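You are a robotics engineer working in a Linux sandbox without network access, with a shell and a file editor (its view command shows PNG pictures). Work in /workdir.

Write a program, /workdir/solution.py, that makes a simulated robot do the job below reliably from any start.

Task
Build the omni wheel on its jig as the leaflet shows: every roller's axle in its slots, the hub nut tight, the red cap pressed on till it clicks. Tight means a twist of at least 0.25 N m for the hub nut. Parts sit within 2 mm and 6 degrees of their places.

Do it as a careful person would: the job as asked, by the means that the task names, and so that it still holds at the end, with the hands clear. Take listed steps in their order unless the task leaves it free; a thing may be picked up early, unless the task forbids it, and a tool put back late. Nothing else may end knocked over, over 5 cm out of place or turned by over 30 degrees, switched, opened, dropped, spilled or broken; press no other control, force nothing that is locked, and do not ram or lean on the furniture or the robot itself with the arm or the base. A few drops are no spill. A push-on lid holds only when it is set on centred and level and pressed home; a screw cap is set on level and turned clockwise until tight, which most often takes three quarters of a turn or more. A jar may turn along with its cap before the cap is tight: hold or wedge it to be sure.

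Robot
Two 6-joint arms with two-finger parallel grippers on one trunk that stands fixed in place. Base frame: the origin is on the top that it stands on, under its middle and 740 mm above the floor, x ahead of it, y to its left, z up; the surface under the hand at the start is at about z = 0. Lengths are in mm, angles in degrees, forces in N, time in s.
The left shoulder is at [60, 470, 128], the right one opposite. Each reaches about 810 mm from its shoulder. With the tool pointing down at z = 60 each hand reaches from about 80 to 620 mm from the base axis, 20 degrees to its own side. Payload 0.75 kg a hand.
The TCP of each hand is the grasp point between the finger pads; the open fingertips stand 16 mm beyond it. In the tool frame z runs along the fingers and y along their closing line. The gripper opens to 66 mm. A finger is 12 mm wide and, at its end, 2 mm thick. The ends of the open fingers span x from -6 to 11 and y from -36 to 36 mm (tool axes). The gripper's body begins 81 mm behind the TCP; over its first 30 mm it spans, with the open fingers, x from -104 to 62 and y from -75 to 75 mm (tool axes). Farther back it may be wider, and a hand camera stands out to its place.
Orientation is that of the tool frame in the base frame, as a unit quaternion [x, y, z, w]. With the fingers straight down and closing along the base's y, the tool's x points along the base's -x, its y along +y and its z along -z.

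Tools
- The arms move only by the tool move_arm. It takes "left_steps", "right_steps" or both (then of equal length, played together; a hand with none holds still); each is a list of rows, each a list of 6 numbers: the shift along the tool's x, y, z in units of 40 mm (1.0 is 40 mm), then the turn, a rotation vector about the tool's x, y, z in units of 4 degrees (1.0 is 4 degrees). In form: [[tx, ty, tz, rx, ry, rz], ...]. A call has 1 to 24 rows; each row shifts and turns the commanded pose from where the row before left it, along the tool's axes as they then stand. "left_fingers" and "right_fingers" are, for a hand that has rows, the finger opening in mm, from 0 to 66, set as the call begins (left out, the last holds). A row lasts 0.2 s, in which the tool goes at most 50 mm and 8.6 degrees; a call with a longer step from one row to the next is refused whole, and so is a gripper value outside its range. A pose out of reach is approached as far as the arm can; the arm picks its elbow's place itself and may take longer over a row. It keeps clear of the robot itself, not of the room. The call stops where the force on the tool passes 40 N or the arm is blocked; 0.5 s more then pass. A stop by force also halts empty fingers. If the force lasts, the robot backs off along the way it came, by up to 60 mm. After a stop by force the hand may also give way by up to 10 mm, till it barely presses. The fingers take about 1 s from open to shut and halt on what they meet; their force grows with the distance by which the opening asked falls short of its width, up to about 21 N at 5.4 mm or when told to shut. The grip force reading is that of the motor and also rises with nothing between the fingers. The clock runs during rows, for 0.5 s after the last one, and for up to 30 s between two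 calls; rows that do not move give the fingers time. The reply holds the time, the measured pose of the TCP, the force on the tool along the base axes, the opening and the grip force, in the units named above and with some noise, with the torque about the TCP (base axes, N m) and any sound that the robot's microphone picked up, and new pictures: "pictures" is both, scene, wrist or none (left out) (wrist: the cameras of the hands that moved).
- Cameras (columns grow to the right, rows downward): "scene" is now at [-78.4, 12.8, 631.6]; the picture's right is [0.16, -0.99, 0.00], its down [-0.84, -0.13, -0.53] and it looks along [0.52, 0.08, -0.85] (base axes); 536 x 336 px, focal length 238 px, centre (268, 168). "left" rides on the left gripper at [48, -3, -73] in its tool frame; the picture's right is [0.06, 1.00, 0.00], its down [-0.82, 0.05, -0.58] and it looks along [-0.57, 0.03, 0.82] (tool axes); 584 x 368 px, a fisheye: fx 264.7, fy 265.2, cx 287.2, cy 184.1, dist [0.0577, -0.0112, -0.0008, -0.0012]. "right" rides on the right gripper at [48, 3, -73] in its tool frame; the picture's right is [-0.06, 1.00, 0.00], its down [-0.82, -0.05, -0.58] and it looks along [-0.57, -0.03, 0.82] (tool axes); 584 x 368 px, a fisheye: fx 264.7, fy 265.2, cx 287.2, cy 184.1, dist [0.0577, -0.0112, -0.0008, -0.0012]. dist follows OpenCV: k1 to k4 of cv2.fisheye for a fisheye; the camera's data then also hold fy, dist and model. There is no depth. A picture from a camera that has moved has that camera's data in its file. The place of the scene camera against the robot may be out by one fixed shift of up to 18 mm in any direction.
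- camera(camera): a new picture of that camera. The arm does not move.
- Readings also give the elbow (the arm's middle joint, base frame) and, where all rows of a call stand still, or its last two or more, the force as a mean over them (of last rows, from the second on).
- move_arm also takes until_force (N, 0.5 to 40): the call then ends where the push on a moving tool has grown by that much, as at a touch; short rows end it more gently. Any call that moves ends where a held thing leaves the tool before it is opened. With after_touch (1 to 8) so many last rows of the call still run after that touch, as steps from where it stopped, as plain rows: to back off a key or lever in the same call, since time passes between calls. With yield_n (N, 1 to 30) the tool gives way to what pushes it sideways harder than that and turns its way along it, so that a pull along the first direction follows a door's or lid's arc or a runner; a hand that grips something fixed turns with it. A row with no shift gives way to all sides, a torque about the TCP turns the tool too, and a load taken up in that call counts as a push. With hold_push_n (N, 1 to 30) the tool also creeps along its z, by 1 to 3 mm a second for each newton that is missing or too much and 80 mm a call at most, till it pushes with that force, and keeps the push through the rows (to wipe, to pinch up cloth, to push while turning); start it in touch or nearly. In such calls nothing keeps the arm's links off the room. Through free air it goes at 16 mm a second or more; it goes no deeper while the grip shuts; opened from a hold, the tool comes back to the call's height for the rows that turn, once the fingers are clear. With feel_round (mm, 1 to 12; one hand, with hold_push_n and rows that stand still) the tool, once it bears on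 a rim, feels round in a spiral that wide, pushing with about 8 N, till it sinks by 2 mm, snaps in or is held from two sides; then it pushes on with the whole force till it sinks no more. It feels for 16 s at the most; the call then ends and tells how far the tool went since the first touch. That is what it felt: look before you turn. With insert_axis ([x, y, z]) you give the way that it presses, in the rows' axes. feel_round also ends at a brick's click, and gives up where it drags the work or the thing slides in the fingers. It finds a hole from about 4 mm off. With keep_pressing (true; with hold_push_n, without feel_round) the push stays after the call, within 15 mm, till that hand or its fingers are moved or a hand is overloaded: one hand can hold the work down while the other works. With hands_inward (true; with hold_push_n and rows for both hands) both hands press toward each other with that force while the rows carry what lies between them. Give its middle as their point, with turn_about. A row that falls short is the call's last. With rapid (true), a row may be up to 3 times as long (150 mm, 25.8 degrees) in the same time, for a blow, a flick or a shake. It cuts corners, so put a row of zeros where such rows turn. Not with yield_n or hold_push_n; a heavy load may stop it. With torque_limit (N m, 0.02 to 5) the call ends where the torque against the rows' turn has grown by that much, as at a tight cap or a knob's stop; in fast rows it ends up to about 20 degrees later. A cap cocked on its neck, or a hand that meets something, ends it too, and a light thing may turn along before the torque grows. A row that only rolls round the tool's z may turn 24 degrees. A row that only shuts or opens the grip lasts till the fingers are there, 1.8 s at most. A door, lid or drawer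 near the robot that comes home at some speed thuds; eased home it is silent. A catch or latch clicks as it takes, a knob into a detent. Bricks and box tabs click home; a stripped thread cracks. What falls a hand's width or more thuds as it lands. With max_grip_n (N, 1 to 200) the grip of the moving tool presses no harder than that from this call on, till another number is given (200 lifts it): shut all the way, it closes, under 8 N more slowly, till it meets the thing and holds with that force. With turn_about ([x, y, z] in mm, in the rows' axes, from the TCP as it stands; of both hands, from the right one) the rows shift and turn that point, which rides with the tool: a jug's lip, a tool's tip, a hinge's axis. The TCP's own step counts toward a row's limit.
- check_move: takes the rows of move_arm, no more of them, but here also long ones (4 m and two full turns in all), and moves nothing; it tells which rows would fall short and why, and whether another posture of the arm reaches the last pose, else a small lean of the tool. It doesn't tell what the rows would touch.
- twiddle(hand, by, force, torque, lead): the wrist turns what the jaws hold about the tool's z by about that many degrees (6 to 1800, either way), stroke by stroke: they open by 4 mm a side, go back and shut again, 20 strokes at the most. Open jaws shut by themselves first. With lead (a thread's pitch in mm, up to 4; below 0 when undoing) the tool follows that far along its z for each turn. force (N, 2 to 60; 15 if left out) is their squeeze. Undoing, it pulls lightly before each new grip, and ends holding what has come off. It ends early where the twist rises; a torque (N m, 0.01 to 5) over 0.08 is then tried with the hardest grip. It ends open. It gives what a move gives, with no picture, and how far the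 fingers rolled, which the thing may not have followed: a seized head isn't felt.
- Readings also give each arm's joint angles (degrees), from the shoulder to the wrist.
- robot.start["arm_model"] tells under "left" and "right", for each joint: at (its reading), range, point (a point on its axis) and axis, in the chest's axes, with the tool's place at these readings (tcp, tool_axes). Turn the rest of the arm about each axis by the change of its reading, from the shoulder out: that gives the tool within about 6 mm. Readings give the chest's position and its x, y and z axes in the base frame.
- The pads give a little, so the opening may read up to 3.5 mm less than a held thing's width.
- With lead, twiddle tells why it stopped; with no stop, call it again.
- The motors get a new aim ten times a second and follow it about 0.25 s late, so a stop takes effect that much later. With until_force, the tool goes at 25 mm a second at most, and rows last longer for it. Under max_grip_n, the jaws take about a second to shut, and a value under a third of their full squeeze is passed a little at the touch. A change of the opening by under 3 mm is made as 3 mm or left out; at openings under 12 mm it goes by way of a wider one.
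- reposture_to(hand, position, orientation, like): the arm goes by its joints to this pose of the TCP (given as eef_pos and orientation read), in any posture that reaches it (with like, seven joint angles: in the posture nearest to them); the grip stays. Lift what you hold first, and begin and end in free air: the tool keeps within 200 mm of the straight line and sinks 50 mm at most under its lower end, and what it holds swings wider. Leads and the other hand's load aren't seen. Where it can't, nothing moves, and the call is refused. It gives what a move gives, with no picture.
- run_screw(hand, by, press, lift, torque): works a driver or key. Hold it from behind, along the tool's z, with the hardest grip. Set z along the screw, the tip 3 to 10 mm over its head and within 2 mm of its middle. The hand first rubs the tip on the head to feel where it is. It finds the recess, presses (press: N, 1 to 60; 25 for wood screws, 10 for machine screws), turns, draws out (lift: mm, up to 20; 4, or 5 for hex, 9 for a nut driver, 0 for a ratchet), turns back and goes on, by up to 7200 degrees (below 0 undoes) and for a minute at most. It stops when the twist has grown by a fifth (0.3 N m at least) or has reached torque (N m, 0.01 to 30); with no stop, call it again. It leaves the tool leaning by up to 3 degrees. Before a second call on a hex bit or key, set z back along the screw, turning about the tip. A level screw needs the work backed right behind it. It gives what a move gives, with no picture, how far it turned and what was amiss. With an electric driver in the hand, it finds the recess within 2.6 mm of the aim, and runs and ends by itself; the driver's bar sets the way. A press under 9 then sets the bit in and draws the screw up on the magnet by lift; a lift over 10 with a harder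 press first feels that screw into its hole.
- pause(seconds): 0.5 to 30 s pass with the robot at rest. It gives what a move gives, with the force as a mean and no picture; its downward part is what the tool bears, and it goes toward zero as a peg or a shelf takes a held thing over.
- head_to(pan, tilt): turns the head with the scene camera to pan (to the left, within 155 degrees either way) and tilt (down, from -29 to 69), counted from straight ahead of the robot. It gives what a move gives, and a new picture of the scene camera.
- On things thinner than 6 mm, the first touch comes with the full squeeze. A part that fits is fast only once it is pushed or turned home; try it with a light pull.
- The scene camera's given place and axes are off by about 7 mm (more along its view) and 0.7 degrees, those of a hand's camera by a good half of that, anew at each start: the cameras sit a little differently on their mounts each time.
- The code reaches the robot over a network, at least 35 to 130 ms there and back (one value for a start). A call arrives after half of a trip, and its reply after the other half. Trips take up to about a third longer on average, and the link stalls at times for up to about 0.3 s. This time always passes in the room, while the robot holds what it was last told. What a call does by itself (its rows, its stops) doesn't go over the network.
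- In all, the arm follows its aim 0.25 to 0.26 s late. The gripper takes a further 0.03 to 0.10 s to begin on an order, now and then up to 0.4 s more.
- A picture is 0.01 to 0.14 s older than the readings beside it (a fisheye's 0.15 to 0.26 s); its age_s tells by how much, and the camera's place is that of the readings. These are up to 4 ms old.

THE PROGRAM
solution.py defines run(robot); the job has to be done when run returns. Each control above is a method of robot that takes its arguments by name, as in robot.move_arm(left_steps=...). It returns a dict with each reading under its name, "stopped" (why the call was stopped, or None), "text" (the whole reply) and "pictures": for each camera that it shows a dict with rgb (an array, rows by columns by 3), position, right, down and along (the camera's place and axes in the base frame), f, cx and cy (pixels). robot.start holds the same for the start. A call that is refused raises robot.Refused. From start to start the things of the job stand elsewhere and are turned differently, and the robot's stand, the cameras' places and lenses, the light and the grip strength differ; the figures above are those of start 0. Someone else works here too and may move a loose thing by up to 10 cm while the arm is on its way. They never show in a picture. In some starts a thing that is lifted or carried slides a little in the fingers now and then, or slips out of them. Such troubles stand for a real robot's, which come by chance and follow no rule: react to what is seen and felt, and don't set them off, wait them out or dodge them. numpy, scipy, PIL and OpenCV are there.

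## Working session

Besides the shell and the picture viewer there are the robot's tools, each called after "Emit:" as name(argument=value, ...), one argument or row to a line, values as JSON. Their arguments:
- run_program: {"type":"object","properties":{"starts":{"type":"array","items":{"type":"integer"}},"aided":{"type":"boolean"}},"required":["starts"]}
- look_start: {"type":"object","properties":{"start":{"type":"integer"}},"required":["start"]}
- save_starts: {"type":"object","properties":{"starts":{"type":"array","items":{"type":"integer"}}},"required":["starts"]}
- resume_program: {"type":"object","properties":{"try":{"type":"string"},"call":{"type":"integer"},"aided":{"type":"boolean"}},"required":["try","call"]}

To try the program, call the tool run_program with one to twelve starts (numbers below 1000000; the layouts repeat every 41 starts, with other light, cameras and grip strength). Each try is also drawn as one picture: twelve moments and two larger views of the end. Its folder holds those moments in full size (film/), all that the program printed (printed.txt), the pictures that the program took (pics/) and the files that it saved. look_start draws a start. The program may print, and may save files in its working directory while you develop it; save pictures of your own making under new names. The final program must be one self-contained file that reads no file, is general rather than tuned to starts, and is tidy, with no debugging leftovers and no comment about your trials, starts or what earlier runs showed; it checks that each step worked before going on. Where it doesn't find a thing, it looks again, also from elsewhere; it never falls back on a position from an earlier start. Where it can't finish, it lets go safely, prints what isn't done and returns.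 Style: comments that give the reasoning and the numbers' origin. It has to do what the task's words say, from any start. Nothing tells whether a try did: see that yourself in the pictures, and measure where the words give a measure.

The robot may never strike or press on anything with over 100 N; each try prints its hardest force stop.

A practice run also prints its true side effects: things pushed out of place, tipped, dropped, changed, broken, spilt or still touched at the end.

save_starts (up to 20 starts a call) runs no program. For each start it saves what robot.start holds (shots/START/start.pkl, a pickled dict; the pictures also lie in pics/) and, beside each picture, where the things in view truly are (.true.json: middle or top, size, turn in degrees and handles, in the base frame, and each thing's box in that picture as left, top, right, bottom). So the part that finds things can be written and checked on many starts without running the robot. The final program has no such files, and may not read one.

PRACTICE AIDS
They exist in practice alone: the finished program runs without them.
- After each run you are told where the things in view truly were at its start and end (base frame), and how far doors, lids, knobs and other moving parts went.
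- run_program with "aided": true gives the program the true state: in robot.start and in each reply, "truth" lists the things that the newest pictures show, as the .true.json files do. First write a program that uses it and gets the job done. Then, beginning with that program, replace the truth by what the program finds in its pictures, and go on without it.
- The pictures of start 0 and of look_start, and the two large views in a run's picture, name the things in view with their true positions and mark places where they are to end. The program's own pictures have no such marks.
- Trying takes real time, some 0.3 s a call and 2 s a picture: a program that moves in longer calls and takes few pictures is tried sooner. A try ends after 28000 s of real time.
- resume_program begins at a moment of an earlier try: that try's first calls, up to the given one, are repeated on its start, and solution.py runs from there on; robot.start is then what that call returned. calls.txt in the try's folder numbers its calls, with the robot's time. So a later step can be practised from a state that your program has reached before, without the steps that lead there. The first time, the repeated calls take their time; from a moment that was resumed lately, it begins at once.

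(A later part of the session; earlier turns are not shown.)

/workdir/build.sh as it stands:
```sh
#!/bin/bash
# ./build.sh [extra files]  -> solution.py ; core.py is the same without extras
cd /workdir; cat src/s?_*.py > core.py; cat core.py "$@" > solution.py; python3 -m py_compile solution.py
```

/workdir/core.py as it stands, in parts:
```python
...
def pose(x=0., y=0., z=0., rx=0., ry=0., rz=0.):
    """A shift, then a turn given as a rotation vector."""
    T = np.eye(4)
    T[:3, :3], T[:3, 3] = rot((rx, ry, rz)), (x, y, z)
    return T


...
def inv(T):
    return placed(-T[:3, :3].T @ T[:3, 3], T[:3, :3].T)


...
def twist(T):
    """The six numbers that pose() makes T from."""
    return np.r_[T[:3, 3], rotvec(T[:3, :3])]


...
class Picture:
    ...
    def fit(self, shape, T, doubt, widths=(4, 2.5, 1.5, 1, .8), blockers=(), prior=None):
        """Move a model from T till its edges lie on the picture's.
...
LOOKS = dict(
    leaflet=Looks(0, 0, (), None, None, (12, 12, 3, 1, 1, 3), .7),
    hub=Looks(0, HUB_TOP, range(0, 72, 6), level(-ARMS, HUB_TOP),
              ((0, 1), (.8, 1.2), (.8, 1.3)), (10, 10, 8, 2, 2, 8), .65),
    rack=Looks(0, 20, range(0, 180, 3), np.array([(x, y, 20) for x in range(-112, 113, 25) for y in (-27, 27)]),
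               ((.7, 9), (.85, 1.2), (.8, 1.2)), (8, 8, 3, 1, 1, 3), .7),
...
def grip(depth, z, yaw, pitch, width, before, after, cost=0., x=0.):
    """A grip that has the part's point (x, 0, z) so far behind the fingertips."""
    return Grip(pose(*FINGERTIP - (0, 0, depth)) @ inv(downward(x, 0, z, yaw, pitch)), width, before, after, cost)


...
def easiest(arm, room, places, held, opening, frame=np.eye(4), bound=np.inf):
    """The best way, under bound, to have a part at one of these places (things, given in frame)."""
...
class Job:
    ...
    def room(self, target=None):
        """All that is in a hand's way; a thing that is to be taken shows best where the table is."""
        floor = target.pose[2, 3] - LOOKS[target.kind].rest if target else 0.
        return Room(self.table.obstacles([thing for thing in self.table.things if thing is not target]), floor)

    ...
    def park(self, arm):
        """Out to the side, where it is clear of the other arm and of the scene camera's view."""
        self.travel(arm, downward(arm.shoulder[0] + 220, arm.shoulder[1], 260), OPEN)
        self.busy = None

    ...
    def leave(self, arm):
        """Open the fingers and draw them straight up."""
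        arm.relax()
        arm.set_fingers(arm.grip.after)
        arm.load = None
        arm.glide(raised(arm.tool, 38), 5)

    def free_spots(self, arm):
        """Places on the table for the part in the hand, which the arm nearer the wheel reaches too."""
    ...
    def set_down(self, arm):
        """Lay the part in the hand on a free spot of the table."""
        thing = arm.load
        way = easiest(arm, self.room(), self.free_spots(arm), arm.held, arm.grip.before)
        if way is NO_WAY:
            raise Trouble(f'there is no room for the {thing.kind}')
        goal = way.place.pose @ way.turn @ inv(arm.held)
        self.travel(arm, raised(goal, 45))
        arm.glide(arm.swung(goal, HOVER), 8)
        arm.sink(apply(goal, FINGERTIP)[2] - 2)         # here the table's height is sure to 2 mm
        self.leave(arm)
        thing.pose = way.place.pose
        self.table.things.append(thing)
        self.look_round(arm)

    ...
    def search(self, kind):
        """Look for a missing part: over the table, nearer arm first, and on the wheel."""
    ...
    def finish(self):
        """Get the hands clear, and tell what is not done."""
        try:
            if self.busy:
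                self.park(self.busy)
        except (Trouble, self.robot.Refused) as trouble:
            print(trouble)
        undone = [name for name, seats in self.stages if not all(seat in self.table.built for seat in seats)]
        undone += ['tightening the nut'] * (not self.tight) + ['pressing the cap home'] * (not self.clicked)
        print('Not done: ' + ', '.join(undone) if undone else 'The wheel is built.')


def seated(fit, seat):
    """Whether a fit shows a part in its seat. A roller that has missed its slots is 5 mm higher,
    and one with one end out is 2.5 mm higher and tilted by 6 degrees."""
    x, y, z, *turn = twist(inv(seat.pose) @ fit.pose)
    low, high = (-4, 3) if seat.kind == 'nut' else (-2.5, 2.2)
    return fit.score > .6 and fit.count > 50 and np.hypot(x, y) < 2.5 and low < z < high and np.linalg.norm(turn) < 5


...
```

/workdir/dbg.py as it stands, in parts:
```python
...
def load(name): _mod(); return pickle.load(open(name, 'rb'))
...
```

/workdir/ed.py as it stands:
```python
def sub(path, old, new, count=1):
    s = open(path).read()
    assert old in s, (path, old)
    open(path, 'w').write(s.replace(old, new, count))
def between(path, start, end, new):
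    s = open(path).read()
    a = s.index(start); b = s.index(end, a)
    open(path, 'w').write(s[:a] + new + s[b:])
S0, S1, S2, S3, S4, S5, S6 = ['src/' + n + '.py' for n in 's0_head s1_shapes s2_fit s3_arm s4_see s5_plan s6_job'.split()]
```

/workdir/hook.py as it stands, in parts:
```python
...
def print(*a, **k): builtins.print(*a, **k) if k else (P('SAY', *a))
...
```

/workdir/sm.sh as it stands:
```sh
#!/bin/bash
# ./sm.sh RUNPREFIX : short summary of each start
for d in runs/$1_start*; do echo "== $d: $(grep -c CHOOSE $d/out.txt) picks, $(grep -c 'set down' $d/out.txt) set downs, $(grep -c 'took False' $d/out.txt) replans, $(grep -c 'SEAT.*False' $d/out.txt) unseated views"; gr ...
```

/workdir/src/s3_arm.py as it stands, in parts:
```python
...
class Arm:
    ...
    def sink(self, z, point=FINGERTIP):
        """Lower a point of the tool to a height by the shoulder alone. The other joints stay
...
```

View /workdir/runs/026_start3/film.png

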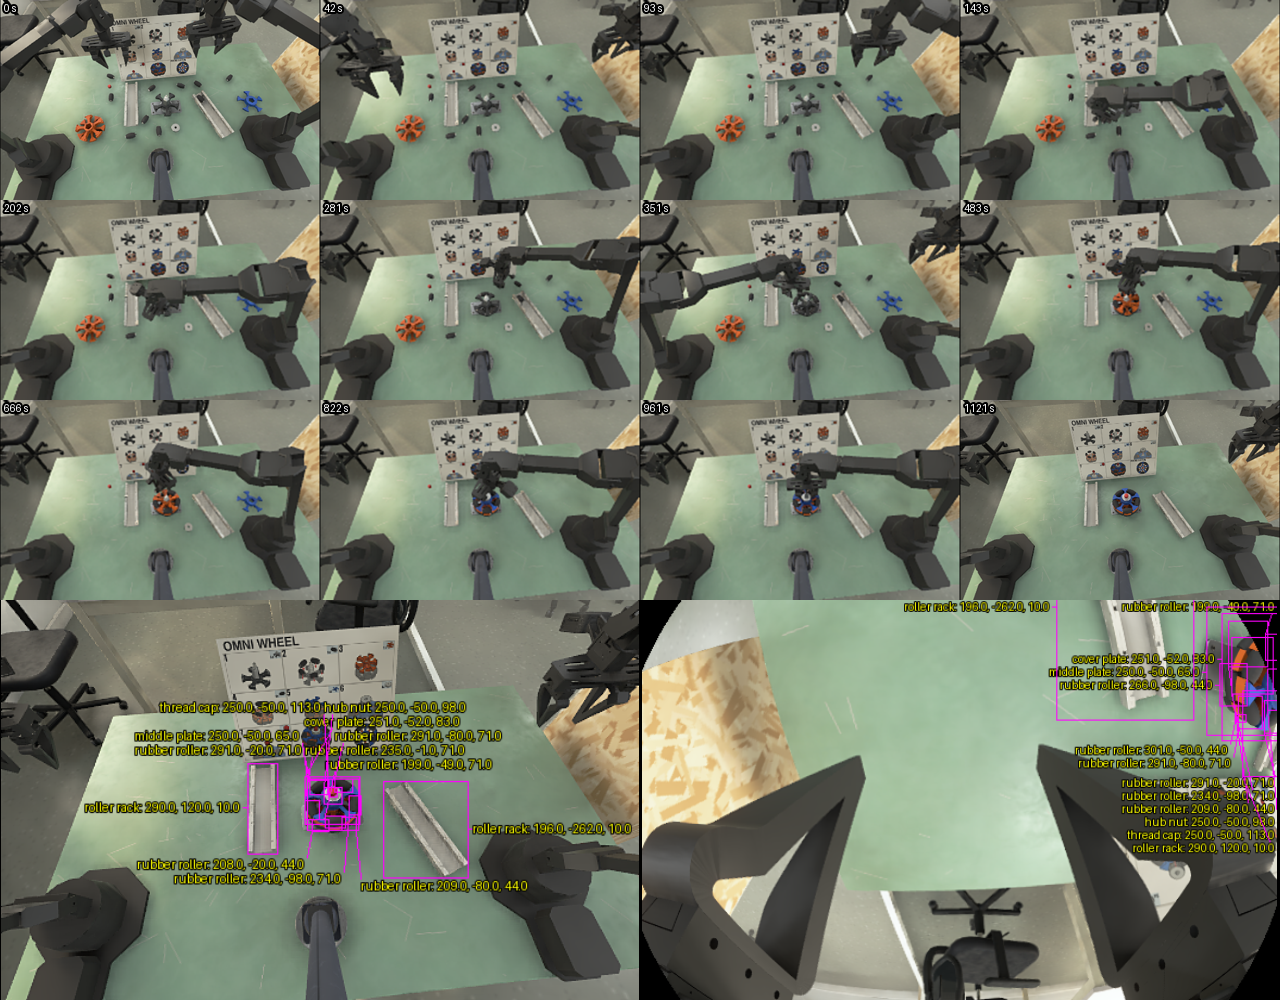

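Emit:
run_program(
  starts=[41,42,49,54,56,57,64,75],
  aided=true,
)

```text
start 41: the program ran to its end; ended at 961 s after 658 calls; force stops 0; side effects: none; picture: runs/027_start41/film.png
truly, at the start (base frame, mm): rubber roller middle [140.0, 326.0, 12.0], turned -132.0 degrees; rubber roller middle [132.0, -23.0, 12.0], turned 171.0 degrees; rubber roller middle [180.0, 188.0, 12.0], turned -50.0 degrees; rubber roller middle [126.0, 107.0, 12.0], turned 104.0 degrees; rubber roller middle [456.0, 156.0, 12.0], turned -92.0 degrees; rubber roller middle [445.0, 42.0, 12.0], turned -78.0 degrees; rubber roller middle [259.0, 2.0, 12.0], turned 170.0 degrees; rubber roller middle [386.0, -205.0, 12.0], turned 171.0 degrees; rubber roller middle [405.0, 187.0, 12.0], turned 119.0 degrees; rubber roller middle [387.0, 67.0, 12.0], turned 96.0 degrees; middle plate middle [465.0, 496.0, 18.0], turned -142.0 degrees; cover plate middle [201.0, -244.0, 9.0], turned -140.0 degrees; hub nut middle [516.0, -193.0, 6.0], turned -17.0 degrees; thread cap middle [292.0, 201.0, 7.0], turned -89.0 degrees; roller rack middle [340.0, -70.0, 10.0], turned -90.0 degrees; hub plate middle [298.0, 100.0, 66.0], turned -90.0 degrees
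truly, at the end (base frame, mm): rubber roller middle [339.0, 68.0, 71.0], turned -129.0 degrees; rubber roller middle [287.0, 149.0, 71.0], turned -165.0 degrees; rubber roller middle [314.0, 51.0, 44.0], turned 15.0 degrees; rubber roller middle [342.0, 128.0, 71.0], turned 123.0 degrees; rubber roller middle [257.0, 72.0, 44.0], turned -57.0 degrees; rubber roller middle [249.0, 103.0, 71.0], turned -93.0 degrees; rubber roller middle [318.0, 148.0, 44.0], turned 159.0 degrees; rubber roller middle [281.0, 52.0, 71.0], turned 159.0 degrees; rubber roller middle [351.0, 97.0, 44.0], turned 87.0 degrees; rubber roller middle [260.0, 132.0, 44.0], turned 52.0 degrees; middle plate middle [300.0, 100.0, 65.0], turned 123.0 degrees; cover plate middle [300.0, 98.0, 83.0], turned -165.0 degrees; hub nut middle [300.0, 100.0, 98.0], turned -44.0 degrees; thread cap middle [300.0, 100.0, 113.0], turned -106.0 degrees; roller rack middle [340.0, 270.0, 10.0], turned -90.0 degrees; hub plate middle [298.0, 100.0, 66.0], turned -93.0 degrees

start 42: the program ran to its end; ended at 1034 s after 676 calls; force stops 0; side effects: none; picture: runs/027_start42/film.png
truly, at the start (base frame, mm): rubber roller middle [134.0, 135.0, 12.0], turned -8.0 degrees; rubber roller middle [353.0, 98.0, 12.0], turned -161.0 degrees; rubber roller middle [22.0, 279.0, 12.0], turned 9.0 degrees; rubber roller middle [363.0, 184.0, 12.0], turned -171.0 degrees; rubber roller middle [476.0, 435.0, 12.0], turned 104.0 degrees; rubber roller middle [227.0, -8.0, 12.0], turned 171.0 degrees; rubber roller middle [101.0, 51.0, 12.0], turned 52.0 degrees; rubber roller middle [93.0, -128.0, 12.0], turned -44.0 degrees; rubber roller middle [407.0, -222.0, 12.0], turned -178.0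 degrees; rubber roller middle [334.0, -179.0, 12.0], turned 86.0 degrees; middle plate middle [331.0, 410.0, 18.0], turned -22.0 degrees; cover plate middle [211.0, -319.0, 9.0], turned 100.0 degrees; hub nut middle [379.0, 36.0, 6.0], turned 88.0 degrees; thread cap middle [236.0, 192.0, 7.0], turned 26.0 degrees; roller rack middle [290.0, -70.0, 10.0], turned -90.0 degrees; hub plate middle [248.0, 100.0, 66.0], turned -90.0 degrees
truly, at the end (base frame, mm): rubber roller middle [208.0, 72.0, 44.0], turned -56.0 degrees; rubber roller middle [265.0, 51.0, 44.0], turned -164.0 degrees; rubber roller middle [234.0, 148.0, 71.0], turned 17.0 degrees; rubber roller middle [267.0, 148.0, 44.0], turned 160.0 degrees; rubber roller middle [290.0, 69.0, 71.0], turned 53.0 degrees; rubber roller middle [301.0, 99.0, 44.0], turned -92.0 degrees; rubber roller middle [210.0, 132.0, 44.0], turned 52.0 degrees; rubber roller middle [291.0, 130.0, 71.0], turned -55.0 degrees; rubber roller middle [199.0, 100.0, 71.0], turned -91.0 degrees; rubber roller middle [233.0, 52.0, 71.0], turned 161.0 degrees; middle plate middle [250.0, 100.0, 65.0], turned -91.0 degrees; cover plate middle [251.0, 98.0, 83.0], turned -164.0 degrees; hub nut middle [250.0, 100.0, 98.0], turned 62.0 degrees; thread cap middle [250.0, 100.0, 113.0], turned 24.0 degrees; roller rack middle [290.0, 270.0, 10.0], turned -90.0 degrees; hub plate middle [248.0, 100.0, 66.0], turned -92.0 degrees

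start 49: the program ran to its end; ended at 190 s after 109 calls; force stops 0; side effects: none; picture: runs/027_start49/film.png
truly, at the start (base frame, mm): rubber roller middle [547.0, 318.0, 12.0], turned -49.0 degrees; rubber roller middle [173.0, 298.0, 12.0], turned 69.0 degrees; rubber roller middle [272.0, 157.0, 12.0], turned -55.0 degrees; rubber roller middle [193.0, 7.0, 12.0], turned 137.0 degrees; rubber roller middle [63.0, 102.0, 12.0], turned 23.0 degrees; rubber roller middle [406.0, 80.0, 12.0], turned 108.0 degrees; rubber roller middle [116.0, 17.0, 12.0], turned -178.0 degrees; rubber roller middle [442.0, -1.0, 12.0], turned 134.0 degrees; rubber roller middle [173.0, -71.0, 12.0], turned 99.0 degrees; rubber roller middle [317.0, -179.0, 12.0], turned -152.0 degrees; middle plate middle [320.0, 363.0, 18.0], turned -92.0 degrees; cover plate middle [119.0, -285.0, 9.0], turned -113.0 degrees; hub nut middle [298.0, -46.0, 6.0], turned -104.0 degrees; thread cap middle [363.0, -35.0, 7.0], turned -131.0 degrees; roller rack middle [340.0, -120.0, 10.0], turned -90.0 degrees; hub plate middle [298.0, 50.0, 66.0], turned -90.0 degrees
truly, at the end (base frame, mm): rubber roller middle [547.0, 318.0, 12.0], turned -49.0 degrees; rubber roller middle [173.0, 298.0, 12.0], turned 69.0 degrees; rubber roller middle [272.0, 157.0, 12.0], turned -55.0 degrees; rubber roller middle [193.0, 7.0, 12.0], turned 137.0 degrees; rubber roller middle [63.0, 102.0, 12.0], turned 23.0 degrees; rubber roller middle [406.0, 80.0, 12.0], turned 108.0 degrees; rubber roller middle [116.0, 17.0, 12.0], turned -178.0 degrees; rubber roller middle [442.0, -1.0, 12.0], turned 134.0 degrees; rubber roller middle [173.0, -71.0, 12.0], turned 99.0 degrees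; rubber roller middle [317.0, -179.0, 12.0], turned -152.0 degrees; middle plate middle [320.0, 363.0, 18.0], turned -92.0 degrees; cover plate middle [119.0, -285.0, 9.0], turned -113.0 degrees; hub nut middle [97.0, -99.0, 6.0], turned -77.0 degrees; thread cap middle [432.0, 39.0, 9.0], turned 135.0 degrees; roller rack middle [340.0, 220.0, 10.0], turned -90.0 degrees; roller rack middle [340.0, -120.0, 10.0], turned -90.0 degrees

start 54: the program ran to its end; ended at 1019 s after 656 calls; force stops 0; side effects: none; picture: runs/027_start54/film.png
truly, at the start (base frame, mm): rubber roller middle [392.0, 382.0, 12.0], turned 148.0 degrees; rubber roller middle [136.0, 64.0, 12.0], turned -128.0 degrees; rubber roller middle [102.0, 172.0, 12.0], turned -126.0 degrees; rubber roller middle [375.0, 103.0, 12.0], turned -180.0 degrees; rubber roller middle [395.0, 256.0, 12.0], turned -77.0 degrees; rubber roller middle [163.0, -43.0, 12.0], turned 141.0 degrees; rubber roller middle [426.0, -38.0, 12.0], turned -69.0 degrees; rubber roller middle [194.0, -167.0, 13.0], turned 22.0 degrees; rubber roller middle [275.0, -279.0, 12.0], turned 71.0 degrees; rubber roller middle [342.0, -283.0, 12.0], turned 20.0 degrees; middle plate middle [215.0, 370.0, 18.0], turned 167.0 degrees; cover plate middle [170.0, -333.0, 9.0], turned 6.0 degrees; hub nut middle [440.0, -252.0, 6.0], turned 110.0 degrees; thread cap middle [491.0, 234.0, 7.0], turned -111.0 degrees; roller rack middle [328.0, -170.0, 10.0], turned -89.0 degrees; roller rack middle [340.0, 170.0, 10.0], turned -90.0 degrees
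truly, at the end (base frame, mm): rubber roller middle [249.0, 3.0, 71.0], turned 88.0 degrees; rubber roller middle [260.0, 32.0, 44.0], turned -129.0 degrees; rubber roller middle [351.0, -2.0, 44.0], turned -93.0 degrees; rubber roller middle [318.0, 47.0, 44.0], turned 159.0 degrees; rubber roller middle [287.0, 50.0, 71.0], turned -165.0 degrees; rubber roller middle [313.0, -49.0, 44.0], turned -164.0 degrees; rubber roller middle [257.0, -28.0, 44.0], turned -56.0 degrees; rubber roller middle [342.0, 28.0, 71.0], turned -56.0 degrees; rubber roller middle [282.0, -48.0, 71.0], turned 160.0 degrees; rubber roller middle [340.0, -31.0, 71.0], turned 52.0 degrees; middle plate middle [300.0, 0.0, 65.0], turned 124.0 degrees; cover plate middle [301.0, 2.0, 83.0], turned -22.0 degrees; hub nut middle [300.0, 0.0, 98.0], turned 160.0 degrees; thread cap middle [300.0, 0.0, 113.0], turned -114.0 degrees; roller rack middle [328.0, -169.0, 10.0], turned -89.0 degrees; roller rack middle [340.0, 170.0, 10.0], turned -90.0 degrees

start 56: the program ran to its end; ended at 956 s after 642 calls; force stops 0; side effects: none; picture: runs/027_start56/film.png
truly, at the start (base frame, mm): rubber roller middle [449.0, -12.0, 12.0], turned -104.0 degrees; rubber roller middle [439.0, -99.0, 12.0], turned 176.0 degrees; rubber roller middle [105.0, 39.0, 12.0], turned 122.0 degrees; rubber roller middle [363.0, 246.0, 12.0], turned -79.0 degrees; rubber roller middle [193.0, 40.0, 12.0], turned -169.0 degrees; rubber roller middle [97.0, -124.0, 12.0], turned -76.0 degrees; rubber roller middle [161.0, -73.0, 12.0], turned -149.0 degrees; rubber roller middle [387.0, -396.0, 12.0], turned 136.0 degrees; rubber roller middle [501.0, -299.0, 12.0], turned -126.0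 degrees; rubber roller middle [358.0, -207.0, 16.0], turned -17.0 degrees; middle plate middle [226.0, 315.0, 18.0], turned 147.0 degrees; cover plate middle [271.0, -394.0, 9.0], turned -89.0 degrees; hub nut middle [418.0, -323.0, 6.0], turned 118.0 degrees; thread cap middle [82.0, 151.0, 7.0], turned 25.0 degrees; hub plate middle [298.0, -50.0, 66.0], turned -90.0 degrees; roller rack middle [343.0, -211.0, 10.0], turned -93.0 degrees
truly, at the end (base frame, mm): rubber roller middle [351.0, -53.0, 44.0], turned -93.0 degrees; rubber roller middle [258.0, -79.0, 44.0], turned 123.0 degrees; rubber roller middle [286.0, -1.0, 71.0], turned -165.0 degrees; rubber roller middle [317.0, -2.0, 44.0], turned 159.0 degrees; rubber roller middle [313.0, -99.0, 44.0], turned -165.0 degrees; rubber roller middle [343.0, -23.0, 71.0], turned -57.0 degrees; rubber roller middle [260.0, -18.0, 44.0], turned -129.0 degrees; rubber roller middle [281.0, -97.0, 71.0], turned 159.0 degrees; rubber roller middle [249.0, -47.0, 71.0], turned -94.0 degrees; rubber roller middle [340.0, -82.0, 71.0], turned 51.0 degrees; middle plate middle [300.0, -50.0, 65.0], turned 51.0 degrees; cover plate middle [301.0, -48.0, 83.0], turned -21.0 degrees; hub nut middle [300.0, -50.0, 98.0], turned 91.0 degrees; thread cap middle [300.0, -50.0, 113.0], turned 41.0 degrees; roller rack middle [343.0, -209.0, 10.0], turned -93.0 degrees; roller rack middle [340.0, 120.0, 10.0], turned -90.0 degrees

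start 57: the program ran to its end; ended at 160 s after 88 calls; force stops 0; side effects: none; picture: runs/027_start57/film.png
truly, at the start (base frame, mm): rubber roller middle [318.0, 145.0, 12.0], turned -155.0 degrees; rubber roller middle [54.0, 273.0, 12.0], turned 55.0 degrees; rubber roller middle [127.0, 67.0, 12.0], turned 32.0 degrees; rubber roller middle [389.0, 146.0, 12.0], turned 171.0 degrees; rubber roller middle [452.0, 329.0, 12.0], turned 156.0 degrees; rubber roller middle [150.0, 139.0, 12.0], turned 2.0 degrees; rubber roller middle [112.0, -31.0, 12.0], turned 61.0 degrees; rubber roller middle [351.0, -28.0, 12.0], turned -174.0 degrees; rubber roller middle [330.0, -131.0, 16.0], turned -179.0 degrees; rubber roller middle [387.0, -193.0, 12.0], turned 178.0 degrees; middle plate middle [300.0, 373.0, 18.0], turned -168.0 degrees; cover plate middle [212.0, -287.0, 9.0], turned 99.0 degrees; hub nut middle [357.0, -333.0, 6.0], turned -100.0 degrees; thread cap middle [357.0, 75.0, 7.0], turned 60.0 degrees; hub plate middle [248.0, 50.0, 66.0], turned -90.0 degrees; roller rack middle [240.0, -124.0, 10.0], turned -89.0 degrees
truly, at the end (base frame, mm): rubber roller middle [318.0, 145.0, 12.0], turned -155.0 degrees; rubber roller middle [54.0, 273.0, 12.0], turned 55.0 degrees; rubber roller middle [127.0, 67.0, 12.0], turned 32.0 degrees; rubber roller middle [389.0, 146.0, 12.0], turned 171.0 degrees; rubber roller middle [452.0, 329.0, 12.0], turned 156.0 degrees; rubber roller middle [150.0, 139.0, 12.0], turned 2.0 degrees; rubber roller middle [112.0, -31.0, 12.0], turned 61.0 degrees; rubber roller middle [351.0, -28.0, 12.0], turned -174.0 degrees; rubber roller middle [330.0, -131.0, 16.0], turned -179.0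 degrees; rubber roller middle [387.0, -193.0, 12.0], turned 178.0 degrees; middle plate middle [300.0, 373.0, 18.0], turned -168.0 degrees; cover plate middle [212.0, -287.0, 9.0], turned 99.0 degrees; hub nut middle [357.0, -333.0, 6.0], turned -100.0 degrees; thread cap middle [335.0, 81.0, 9.0], turned 105.0 degrees; roller rack middle [290.0, 220.0, 10.0], turned -90.0 degrees; roller rack middle [240.0, -124.0, 10.0], turned -89.0 degrees

start 64: the program ran to its end; ended at 1069 s after 719 calls; force stops 0; side effects: none; picture: runs/027_start64/film.png
truly, at the start (base frame, mm): rubber roller middle [119.0, 211.0, 12.0], turned -5.0 degrees; rubber roller middle [86.0, 283.0, 12.0], turned 41.0 degrees; rubber roller middle [372.0, 225.0, 16.0], turned -165.0 degrees; rubber roller middle [410.0, -46.0, 12.0], turned -151.0 degrees; rubber roller middle [314.0, 349.0, 12.0], turned -122.0 degrees; rubber roller middle [452.0, -225.0, 12.0], turned 17.0 degrees; rubber roller middle [337.0, 156.0, 12.0], turned 3.0 degrees; rubber roller middle [312.0, -197.0, 12.0], turned 7.0 degrees; rubber roller middle [555.0, -297.0, 12.0], turned 108.0 degrees; rubber roller middle [414.0, 106.0, 12.0], turned 55.0 degrees; middle plate middle [445.0, 392.0, 18.0], turned -96.0 degrees; cover plate middle [115.0, -210.0, 9.0], turned 5.0 degrees; hub nut middle [275.0, -259.0, 6.0], turned 56.0 degrees; thread cap middle [169.0, 65.0, 7.0], turned -162.0 degrees; roller rack middle [340.0, -120.0, 10.0], turned -90.0 degrees; hub plate middle [298.0, 50.0, 66.0], turned -90.0 degrees
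truly, at the end (base frame, mm): rubber roller middle [288.0, 99.0, 71.0], turned 15.0 degrees; rubber roller middle [339.0, 17.0, 71.0], turned 51.0 degrees; rubber roller middle [343.0, 77.0, 71.0], turned -57.0 degrees; rubber roller middle [313.0, 1.0, 44.0], turned -165.0 degrees; rubber roller middle [351.0, 48.0, 44.0], turned -93.0 degrees; rubber roller middle [282.0, 2.0, 71.0], turned -21.0 degrees; rubber roller middle [318.0, 98.0, 44.0], turned -21.0 degrees; rubber roller middle [258.0, 21.0, 44.0], turned -57.0 degrees; rubber roller middle [249.0, 52.0, 71.0], turned -93.0 degrees; rubber roller middle [261.0, 82.0, 44.0], turned 51.0 degrees; middle plate middle [300.0, 50.0, 65.0], turned -165.0 degrees; cover plate middle [302.0, 50.0, 83.0], turned -94.0 degrees; hub nut middle [300.0, 50.0, 98.0], turned 33.0 degrees; thread cap middle [300.0, 50.0, 113.0], turned -146.0 degrees; roller rack middle [340.0, 220.0, 10.0], turned -90.0 degrees; roller rack middle [340.0, -120.0, 10.0], turned -90.0 degrees

start 75: the program ran to its end; ended at 1073 s after 717 calls; force stops 0; side effects: none; picture: runs/027_start75/film.png
truly, at the start (base frame, mm): rubber roller middle [425.0, -79.0, 12.0], turned -152.0 degrees; rubber roller middle [125.0, 42.0, 12.0], turned -165.0 degrees; rubber roller middle [470.0, 325.0, 12.0], turned 99.0 degrees; rubber roller middle [384.0, 348.0, 12.0], turned 38.0 degrees; rubber roller middle [189.0, -52.0, 12.0], turned -12.0 degrees; rubber roller middle [173.0, -142.0, 12.0], turned 129.0 degrees; rubber roller middle [452.0, -243.0, 12.0], turned 113.0 degrees; rubber roller middle [371.0, -367.0, 12.0], turned -152.0 degrees; rubber roller middle [410.0, 89.0, 12.0], turned 31.0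 degrees; rubber roller middle [358.0, -167.0, 16.0], turned -179.0 degrees; middle plate middle [180.0, 298.0, 18.0], turned 104.0 degrees; cover plate middle [135.0, -311.0, 9.0], turned 18.0 degrees; hub nut middle [492.0, -310.0, 6.0], turned 9.0 degrees; thread cap middle [184.0, -6.0, 7.0], turned 60.0 degrees; hub plate middle [298.0, 0.0, 66.0], turned -90.0 degrees; roller rack middle [340.0, -170.0, 10.0], turned -90.0 degrees
truly, at the end (base frame, mm): rubber roller middle [314.0, -49.0, 44.0], turned -164.0 degrees; rubber roller middle [260.0, 32.0, 44.0], turned -128.0 degrees; rubber roller middle [287.0, 49.0, 71.0], turned 16.0 degrees; rubber roller middle [342.0, 29.0, 71.0], turned -56.0 degrees; rubber roller middle [257.0, -28.0, 44.0], turned -56.0 degrees; rubber roller middle [351.0, -2.0, 44.0], turned 87.0 degrees; rubber roller middle [283.0, -48.0, 71.0], turned 160.0 degrees; rubber roller middle [249.0, 2.0, 71.0], turned -92.0 degrees; rubber roller middle [317.0, 48.0, 44.0], turned -20.0 degrees; rubber roller middle [340.0, -32.0, 71.0], turned -129.0 degrees; middle plate middle [300.0, 0.0, 65.0], turned 124.0 degrees; cover plate middle [301.0, 2.0, 83.0], turned -20.0 degrees; hub nut middle [300.0, 0.0, 98.0], turned 16.0 degrees; thread cap middle [300.0, 0.0, 113.0], turned 40.0 degrees; roller rack middle [340.0, -170.0, 10.0], turned -90.0 degrees; roller rack middle [340.0, 170.0, 10.0], turned -90.0 degrees
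```

```bash
cd /workdir; ./sm.sh 027 | uniq -f2 -c | cut -c1-170; grep -n BEGUN -A32 runs/027_start57/out.txt | cut -c1-200
```

```text
      1 == runs/027_start41: 15 picks, 1 set downs, 0 replans, 2 unseated views
      1 [653 950s]    pressed True [-1.5, 0.2, 16.1] ([300.0, 100.0, 113.0], -106.0, 1)
      1 [658 960s] SAY The wheel is built.
      1 [658 960s] END cpu 70
      1 == runs/027_start42: 16 picks, 1 set downs, 1 replans, 2 unseated views
      1 [670 1019s]    pressed True [-1.5, -0.4, 11.6] ([250.0, 100.0, 113.0], 24.0, 1)
      1 [676 1034s] SAY The wheel is built.
      1 [676 1034s] END cpu 70
      1 == runs/027_start49: 2 picks, 1 set downs, 0 replans, 0 unseated views
      1 [55 122s] SAY there is no room for the nut
     11 [77 158s] SAY there is no room for the cap
      1 [109 190s] SAY Not done: the lower rollers, the middle plate, the upper rollers, the cover plate, the hub nut, the red cap, tightening the nut, pressing the cap h
      1 [109 190s] END cpu 36
      1 == runs/027_start54: 15 picks, 0 set downs, 1 replans, 2 unseated views
      1 [650 1007s]    pressed True [-0.1, 1.5, 17.9] ([300.0, 0.0, 113.0], -114.0, 1)
      1 [656 1019s] SAY The wheel is built.
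      1 [656 1019s] END cpu 62
      1 == runs/027_start56: 15 picks, 1 set downs, 0 replans, 0 unseated views
      1 [636 945s]    pressed True [-0.1, 0.5, 18.8] ([300.0, -51.0, 113.0], 41.0, 1)
      1 [642 956s] SAY The wheel is built.
      1 [642 956s] END cpu 66
      1 == runs/027_start57: 1 picks, 0 set downs, 0 replans, 0 unseated views
     12 [54 126s] SAY there is no room for the cap
      1 [88 160s] SAY Not done: the lower rollers, the middle plate, the upper rollers, the cover plate, the hub nut, the red cap, tightening the nut, pressing the cap ho
      1 [88 160s] END cpu 34
      1 == runs/027_start64: 16 picks, 1 set downs, 0 replans, 4 unseated views
      1 [416 672s] SAY a roller is not in its seat
      1 [713 1054s]    pressed True [-0.2, -0.4, 15.7] ([300.0, 50.0, 113.0], -146.0, 1)
      1 [719 1069s] SAY The wheel is built.
      1 [719 1069s] END cpu 72
      1 == runs/027_start75: 17 picks, 2 set downs, 0 replans, 1 unseated views
      1 [477 785s] SAY   [477] STOP stopped in row 5 (right hand): the held thing left the tool; the commanded pose is now the measured one
      1 [477 785s] SAY the right arm was stopped: stopped in row 5 (right hand): the held thing left the tool; the commanded pose is now the measured one
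      1 [481 790s] SEARCH nut
      1 [711 1062s]    pressed True [0.4, -0.3, 15.2] ([300.0, 0.0, 113.0], 40.0, 2)
      1 [717 1073s] SAY The wheel is built.
      1 [717 1073s] END cpu 70
12:[43 105s] BEGUN [ 247.71   50.51 -179.72] ['cap', 'cover', 'leaflet', 'middle', 'nut', 'rack', 'rack', 'roller', 'roller', 'roller', 'roller', 'roller', 'roller', 'roller', 'roller', 'roller', 'rol
13-[43 105s] CHOOSE cap left [355.28  76.7    0.26  -0.  ] grip 0 cost 0.03 lean 0 of 1 cpu 0.0
14-[49 120s]    settle 0 [ 0.33 -0.3  -0.01] [ 0.   -0.15  0.25]
15-[51 123s]    sink left -0.8 [2.6, -3.0, 0.5]
16-[54 126s]    held 16.7 0.82 96 [-0.07 -0.18  0.68 -0.09 -0.05  0.  ] 
17-[54 126s]  took True 16.7
18-[54 126s] SAY there is no room for the cap
19-[57 130s]    held 16.7 0.83 96 [-0.02 -0.01  0.01  0.02  0.04  0.  ] 
20-[57 130s] SAY there is no room for the cap
21-[60 134s]    held 16.7 0.81 96 [-0.01 -0.02  0.03 -0.21  0.03 -0.  ] 
22-[60 134s] SAY there is no room for the cap
23-[63 137s]    held 16.7 0.8 96 [-0.01  0.01 -0.    0.08  0.06 -0.  ] 
24-[63 137s] SAY there is no room for the cap
25-[66 139s]    held 16.7 0.81 96 [ 0.02 -0.   -0.03  0.01 -0.03  0.  ] 
26-[66 139s] SAY there is no room for the cap
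27-[69 141s]    held 16.7 0.82 96 [ 0.02  0.   -0.02  0.01 -0.05  0.  ] 
28-[69 141s] SAY there is no room for the cap
29-[72 143s]    held 16.7 0.81 96 [-0.01  0.01  0.03  0.   -0.04  0.  ] 
30-[72 143s] SAY there is no room for the cap
31-[75 146s]    held 16.7 0.81 96 [ 0.01  0.   -0.04  0.13  0.03 -0.  ] 
32-[75 146s] SAY there is no room for the cap
33-[78 148s]    held 16.7 0.8 96 [-0.01 -0.    0.01 -0.03  0.01 -0.  ] 
34-[78 148s] SAY there is no room for the cap
35-[81 150s]    held 16.7 0.79 96 [ 0.02 -0.01 -0.02 -0.01 -0.04  0.  ] 
36-[81 150s] SAY there is no room for the cap
37-[84 152s]    held 16.7 0.8 96 [-0.01 -0.01  0.01 -0.1   0.08 -0.  ] 
38-[84 152s] SAY there is no room for the cap
39-[87 154s]    held 16.7 0.79 96 [ 0.04 -0.   -0.06 -0.03 -0.03 -0.  ] 
40-[87 154s] SAY there is no room for the cap
41-[88 160s] SAY Not done: the lower rollers, the middle plate, the upper rollers, the cover plate, the hub nut, the red cap, tightening the nut, pressing the cap home
42-[88 160s] END cpu 34
```

```bash
cd /workdir && grep -B24 -A24 "SAY a roller is not" runs/027_start64/out.txt | cut -c1-170 | grep -v " wheel "; echo; grep -B8 -A14 "SAY   .477" runs/027_start75/out.txt | cut -c1-170
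```

```text
[395 632s]    held 22.8 0.8 114 [-0.06 -0.02  0.07  0.    0.22 -0.02] 
[398 636s]    settle 3 [-0.14 -0.44 -0.56] [-0.43 -0.34  0.23]
[401 640s]    sink left 0.0 [-2.2, 5.2, -3.3]
[401 640s]    lowered [-0.33 -0.45  0.51  0.13 -0.06  0.12] [-2.2, 5.2, -3.3]
[405 644s]   SEAT roller True 0.92 101 [ 0.86  0.35  0.85 -0.   -1.55  0.55] ([340.0, 82.0, 71.0], -51.0, 57)
[405 644s] INSPECT roller 5
[408 655s]   SEAT roller False 0.9 61 [ 1.69  1.5   2.44  0.02  1.22 -0.46] ([249.0, 48.0, 71.0], -87.0, 9)
[408 655s]   SEAT roller True 0.91 100 [0.86 0.31 0.6  0.   1.75 0.  ] ([287.0, 1.0, 71.0], -16.0, 0)
[408 655s]   SEAT roller True 0.86 68 [-0.37 -0.07  0.42  0.   -0.72 -0.29] ([343.0, 21.0, 71.0], 56.0, 3)
[408 655s]   SEAT roller True 0.91 110 [-0.54  1.    1.3  -0.    1.03  0.62] ([340.0, 82.0, 71.0], -51.0, 57)
[408 655s]   SEAT roller True 0.82 95 [-0.4   2.33  1.66  0.    0.9  -0.42] ([283.0, 97.0, 71.0], 20.0, 18)
[408 655s]      d4
[411 661s]   SEAT roller False 0.86 82 [ 0.2  -0.15  2.71 -0.    0.94  1.13] ([249.0, 48.0, 71.0], -87.0, 9)
[411 661s]      d5
[413 665s]   SEAT roller False 0.97 63 [ 1.61  0.24  2.75 -0.   -0.12  0.07] ([249.0, 48.0, 71.0], -87.0, 9)
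[413 665s]      d6
[416 672s]   SEAT roller False 0.91 101 [-0.05  1.99  2.54 -0.    0.87  0.31] ([249.0, 48.0, 71.0], -87.0, 9)
[416 672s]      d7
[416 672s] SAY a roller is not in its seat
[419 674s] CHOOSE roller left [249.79  53.68  75.01 -87.27] grip 0 cost 1.76 lean 9 of 1 cpu 0.6
[428 699s]    settle 1 [ 0.39 -0.36  0.58] [-0.37 -0.31  0.05]
[430 702s]    sink left -1.0 [0.2, 1.6, -2.2]
[433 705s]    held 22.8 0.85 115 [-0.15 -0.03  0.33  0.    0.49 -0.4 ] 
[433 705s]  took True 22.8
[433 705s]  build [51.4  0.  72.1] cost 0.49 q [-65.38  35.44  73.22  -2.46  70.49  19.5 ]
[435 707s]    held 22.8 0.84 114 [-0.02 -0.01 -0.02 -0.   -0.11  0.06] 
[437 709s]    held 22.8 0.84 114 [ 0.02  0.02 -0.01 -0.   -0.27  0.04] 
[439 712s]    settle 2 [0.13 0.26 0.26] [-0.48 -0.04  0.03]
[442 716s]    sink left -0.8 [0.2, 0.8, -2.5]
[444 717s]    held 22.8 0.78 115 [-0.17 -0.02  0.22  0.    0.59  0.1 ] 
[446 720s]    settle 2 [ 0.25 -0.04  0.15] [ 0.06 -0.03  0.17]
[448 723s]    sink left -0.2 [1.9, -4.6, 1.7]
[448 723s]    lowered [ 0.44  0.06  0.27 -0.15  0.4   0.15] [1.9, -4.6, 1.7]
[452 727s]   SEAT roller True 0.95 107 [-0.18  0.22  0.99  0.    1.94 -0.14] ([249.0, 47.0, 71.0], -88.0, 17)
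[452 727s] INSPECT roller 5
[455 738s]   SEAT roller True 0.93 62 [ 1.45  1.22  1.69 -0.   -0.89 -0.28] ([249.0, 47.0, 71.0], -88.0, 17)
[455 738s]   SEAT roller True 0.9 105 [1.13 0.18 1.19 0.   1.1  0.13] ([287.0, 1.0, 71.0], -15.0, 0)
[455 738s]   SEAT roller True 0.86 63 [-0.54 -0.16  0.67  0.   -1.21  0.28] ([343.0, 22.0, 71.0], 57.0, 3)

[465 766s]    wheel r 0.76 176 [-0.21  0.13 -0.17  0.07  0.25 -0.05] yaw 180.2 
[465 766s]   SEAT cover True 0.89 382 [ 0.15 -0.37  1.57 -0.07 -0.18  0.16] ([301.0, 2.0, 83.0], -18.0, 0)
[465 766s] CHOOSE nut right [ 501.19 -312.34   -3.22   -0.02] grip 0 cost 0.03 lean 1 of 1 cpu 0.1
[470 774s]    settle 0 [ 0.14  0.44 -0.05] [-0.21  0.22  0.13]
[473 779s]    sink left 0.6 [-3.7, -1.3, -1.0]
[476 783s]    held 36.8 0.73 128 [ 0.87  0.09 -1.11  1.05 -2.11  0.08] 
[476 783s]  took True 36.8
[476 783s]  build [  0.    0.  101.8] cost 0.32 q [ 60.33  46.46  46.62   4.26  87.59 143.6 ]
[477 785s] SAY   [477] STOP stopped in row 5 (right hand): the held thing left the tool; the commanded pose is now the measured one
[477 785s] SAY the right arm was stopped: stopped in row 5 (right hand): the held thing left the tool; the commanded pose is now the measured one
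[481 790s] SEARCH nut
[491 805s]    spot +nut[ 459. -248.] 
[491 805s] CHOOSE nut right [ 459.03 -247.53   -2.01   -0.  ] grip 0 cost 0.08 lean 0 of 1 cpu 0.1
[496 813s]    settle 0 [ 0.6   0.21 -0.05] [0.   0.17 0.04]
[498 817s]    sink left -0.2 [1.2, 0.4, 0.2]
[501 820s]    held 36.7 0.69 127 [-0.94 -0.11  0.99  0.59  5.96  0.05] d6
[501 820s]  took True 36.7
[501 820s]  build [  0.    0.  101.8] cost 0.25 q [62.75 44.96 49.81 -1.87 82.5  46.89]
[503 824s]    held 36.7 0.78 127 [ 0.12  0.01  0.03  1.3  -0.88  0.  ] 
[503 824s]    wheel r 0.76 532 [-0.03 -0.14  0.45 -0.11  0.22  0.02] yaw 180.2 
[505 827s]    held 36.7 0.78 126 [ 0.2   0.05 -0.38  0.56 -0.62  0.  ] 
[505 827s]    wheel r 0.78 466 [-0.02 -0.37  1.15 -0.11 -0.04 -0.12] yaw 180.2 
[506 829s]    settle 1 [ 0.18 -0.22 -0.07] [ 0.46 -0.6   0.13]
```

```bash
cd /workdir && cat > k2.py <<'EOF'
import re, glob, numpy as np
np.set_printoptions(suppress=True, precision=2, linewidth=200)
R = {}
for f in sorted(glob.glob('runs/02[4-9]_*/out.txt') + glob.glob('runs/0[3-9]*/out.txt')):
    for l in open(f):
        m = re.search(r'SEAT (\w+) (\w+) ([\d.]+) (\d+) \[(.*?)\] (?:\(\[(.*?)\], (.*?), (.*?)\))?', l)
        if m and m[6]:
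            R.setdefault(m[1], []).append([m[2] == 'True', float(m[3]), int(m[4]), *map(float, m[5].split()), float(m[6].split(',')[2])])
for k, r in R.items():
    r = np.array(r); good = r[(r[:, 1] > .6) & (r[:, 2] > 50)]
    print(k, len(r), len(good), 'true z', np.unique(good[:, -1], return_counts=True))
    print('  pct z', np.percentile(good[:, 5], [0, 1, 10, 50, 90, 99, 100]), 'xy', np.percentile(np.hypot(good[:, 3], good[:, 4]), [50, 90, 99, 100]), 'turn', np.percentile(np.linalg.norm(good[:, 6:9], axis=1), [50, 90, 99, 100]))
    if k == 'roller':
        for z in (44, 71):
            g = good[abs(good[:, -1] - z) < 1.5]
            print('  z', z, len(g), np.percentile(g[:, 5], [0, 1, 10, 50, 90, 99, 100]), 'end', np.percentile(g[:, 5] + .38 * abs(g[:, 7]), [50, 90, 99, 100]))
        print(good[(abs(good[:, -1] - 44) > 1.5) & (abs(good[:, -1] - 71) > 1.5)])
EOF
python3 k2.py
```

```text
roller 368 358 true z (array([42., 44., 46., 52., 71.]), array([  2, 175,   6,   7, 168]))
  pct z [-1.61 -0.68  0.02  0.83  2.24  6.99  9.14] xy [0.78 1.74 3.18 3.99] turn [ 0.99  2.17  7.69 11.66]
  z 44 175 [-1.61 -0.74 -0.15  0.67  1.68  2.61  3.31] end [0.88 2.09 4.07 6.62]
  z 71 168 [-0.25 -0.18  0.25  0.91  2.25  4.77  6.75] end [1.37 2.67 5.06 7.35]
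[[  0.     0.76 110.    -2.4   -0.31   4.24  -0.02  -3.74  -0.51  46.  ]
 [  0.     0.65 103.    -1.05   1.57   5.37   0.03  -7.41   1.83  52.  ]
 [  0.     0.62 128.    -2.76   0.57   3.16  -0.02  -2.19  -0.59  52.  ]
 [  0.     0.64 131.     1.24   1.22   9.14   0.03   3.79   4.98  52.  ]
 [  0.     0.72 139.     3.17  -1.     4.8   -0.     0.39  -0.83  46.  ]
 [  0.     0.63 100.    -1.21  -0.78   5.34   0.03  -7.76   0.26  42.  ]
 [  0.     0.7   94.    -3.15   0.36   2.65   0.01  -6.58   1.3   46.  ]
 [  0.     0.65 117.    -1.78   3.14   8.79   0.    -0.7   -0.92  52.  ]
 [  0.     0.61 120.     1.37   2.02   7.59  -0.01   5.61  -0.7   52.  ]
 [  0.     0.7  109.     3.05  -0.65   2.33   0.     1.48   0.95  46.  ]
 [  1.     0.65 113.    -0.58  -1.86  -0.85  -0.02   1.07   1.47  42.  ]
 [  0.     0.72 128.    -3.2    0.04   2.86   0.05   9.4   -1.03  46.  ]
 [  0.     0.73 106.    -1.     2.28   5.4    0.01  -5.37   0.42  52.  ]
 [  0.     0.64 115.     3.99   0.11   7.31   0.02 -11.47   2.1   52.  ]
 [  0.     0.61 121.     1.99  -0.11   2.52  -0.01   0.96   2.68  46.  ]]
middle 15 15 true z (array([65.]), array([15]))
  pct z [0.3  0.32 0.48 0.73 1.17 1.31 1.33] xy [0.31 0.59 0.68 0.68] turn [0.15 0.28 0.32 0.33]
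cover 15 15 true z (array([83.]), array([15]))
  pct z [0.35 0.42 0.86 1.28 1.92 2.44 2.51] xy [0.3  0.63 0.95 0.99] turn [0.25 0.58 0.61 0.61]
nut 118 118 true z (array([ 98.,  99., 100., 101., 102., 103., 104., 105., 106., 107.]), array([ 6,  8,  6, 14, 14,  8,  6, 14, 14, 28]))
  pct z [-2.87 -2.7  -1.68 -1.29 -0.81 -0.35 -0.29] xy [0.45 0.86 1.49 1.76] turn [1.27 1.91 4.45 4.49]
cap 20 20 true z (array([113., 114.]), array([14,  6]))
  pct z [-0.26 -0.2   0.07  0.67  1.68  2.03  2.05] xy [0.29 0.4  0.56 0.56] turn [0.84 1.25 1.7  1.79]
```

```bash
cd /workdir && python3 - <<'EOF'
from ed import *
between(S6, "def seated(fit, seat):", "\n\ndef run", '''def seated(fit, seat):
    """Whether a fit shows a part in its seat. Where an axle has missed its slot, the roller's end and
    a plate on it are 5.5 mm too high; the fits of seated parts come out 1.3 mm high, give or take 1."""
    x, y, z, rx, ry, rz = twist(inv(seat.pose) @ fit.pose)
    rim = z + seat.shape.radius * np.radians(np.hypot(rx, ry))
    return fit.score > .6 and fit.count > 50 and np.hypot(x, y) < 2.5 and -4 < z and rim < 3.8 and abs(rz) < 5
''')
sub(S6, '''        way = easiest(arm, self.room(), self.free_spots(arm), arm.held, arm.grip.before)
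''', '''        # Fingers that reach down to the part's underside may touch the table.
        way = easiest(arm, self.room(), self.free_spots(arm), arm.held, arm.grip.before, pose(z=5))
''')
between(S6, "        try:\n            if self.busy:\n                self.park", "        undone = [", '''        try:
            arm = self.busy
            if arm and arm.load:                # no spot was found for it: down till it rests, wherever that is
                arm.sink(LOOKS[arm.load.kind].rest, arm.held[:3, 3])
                self.leave(arm)
            if arm:
                self.park(arm)
        except (Trouble, self.robot.Refused) as trouble:
            print(trouble)
''')
EOF
./build.sh dbg.py hook.py
```

```text
(no output)
```

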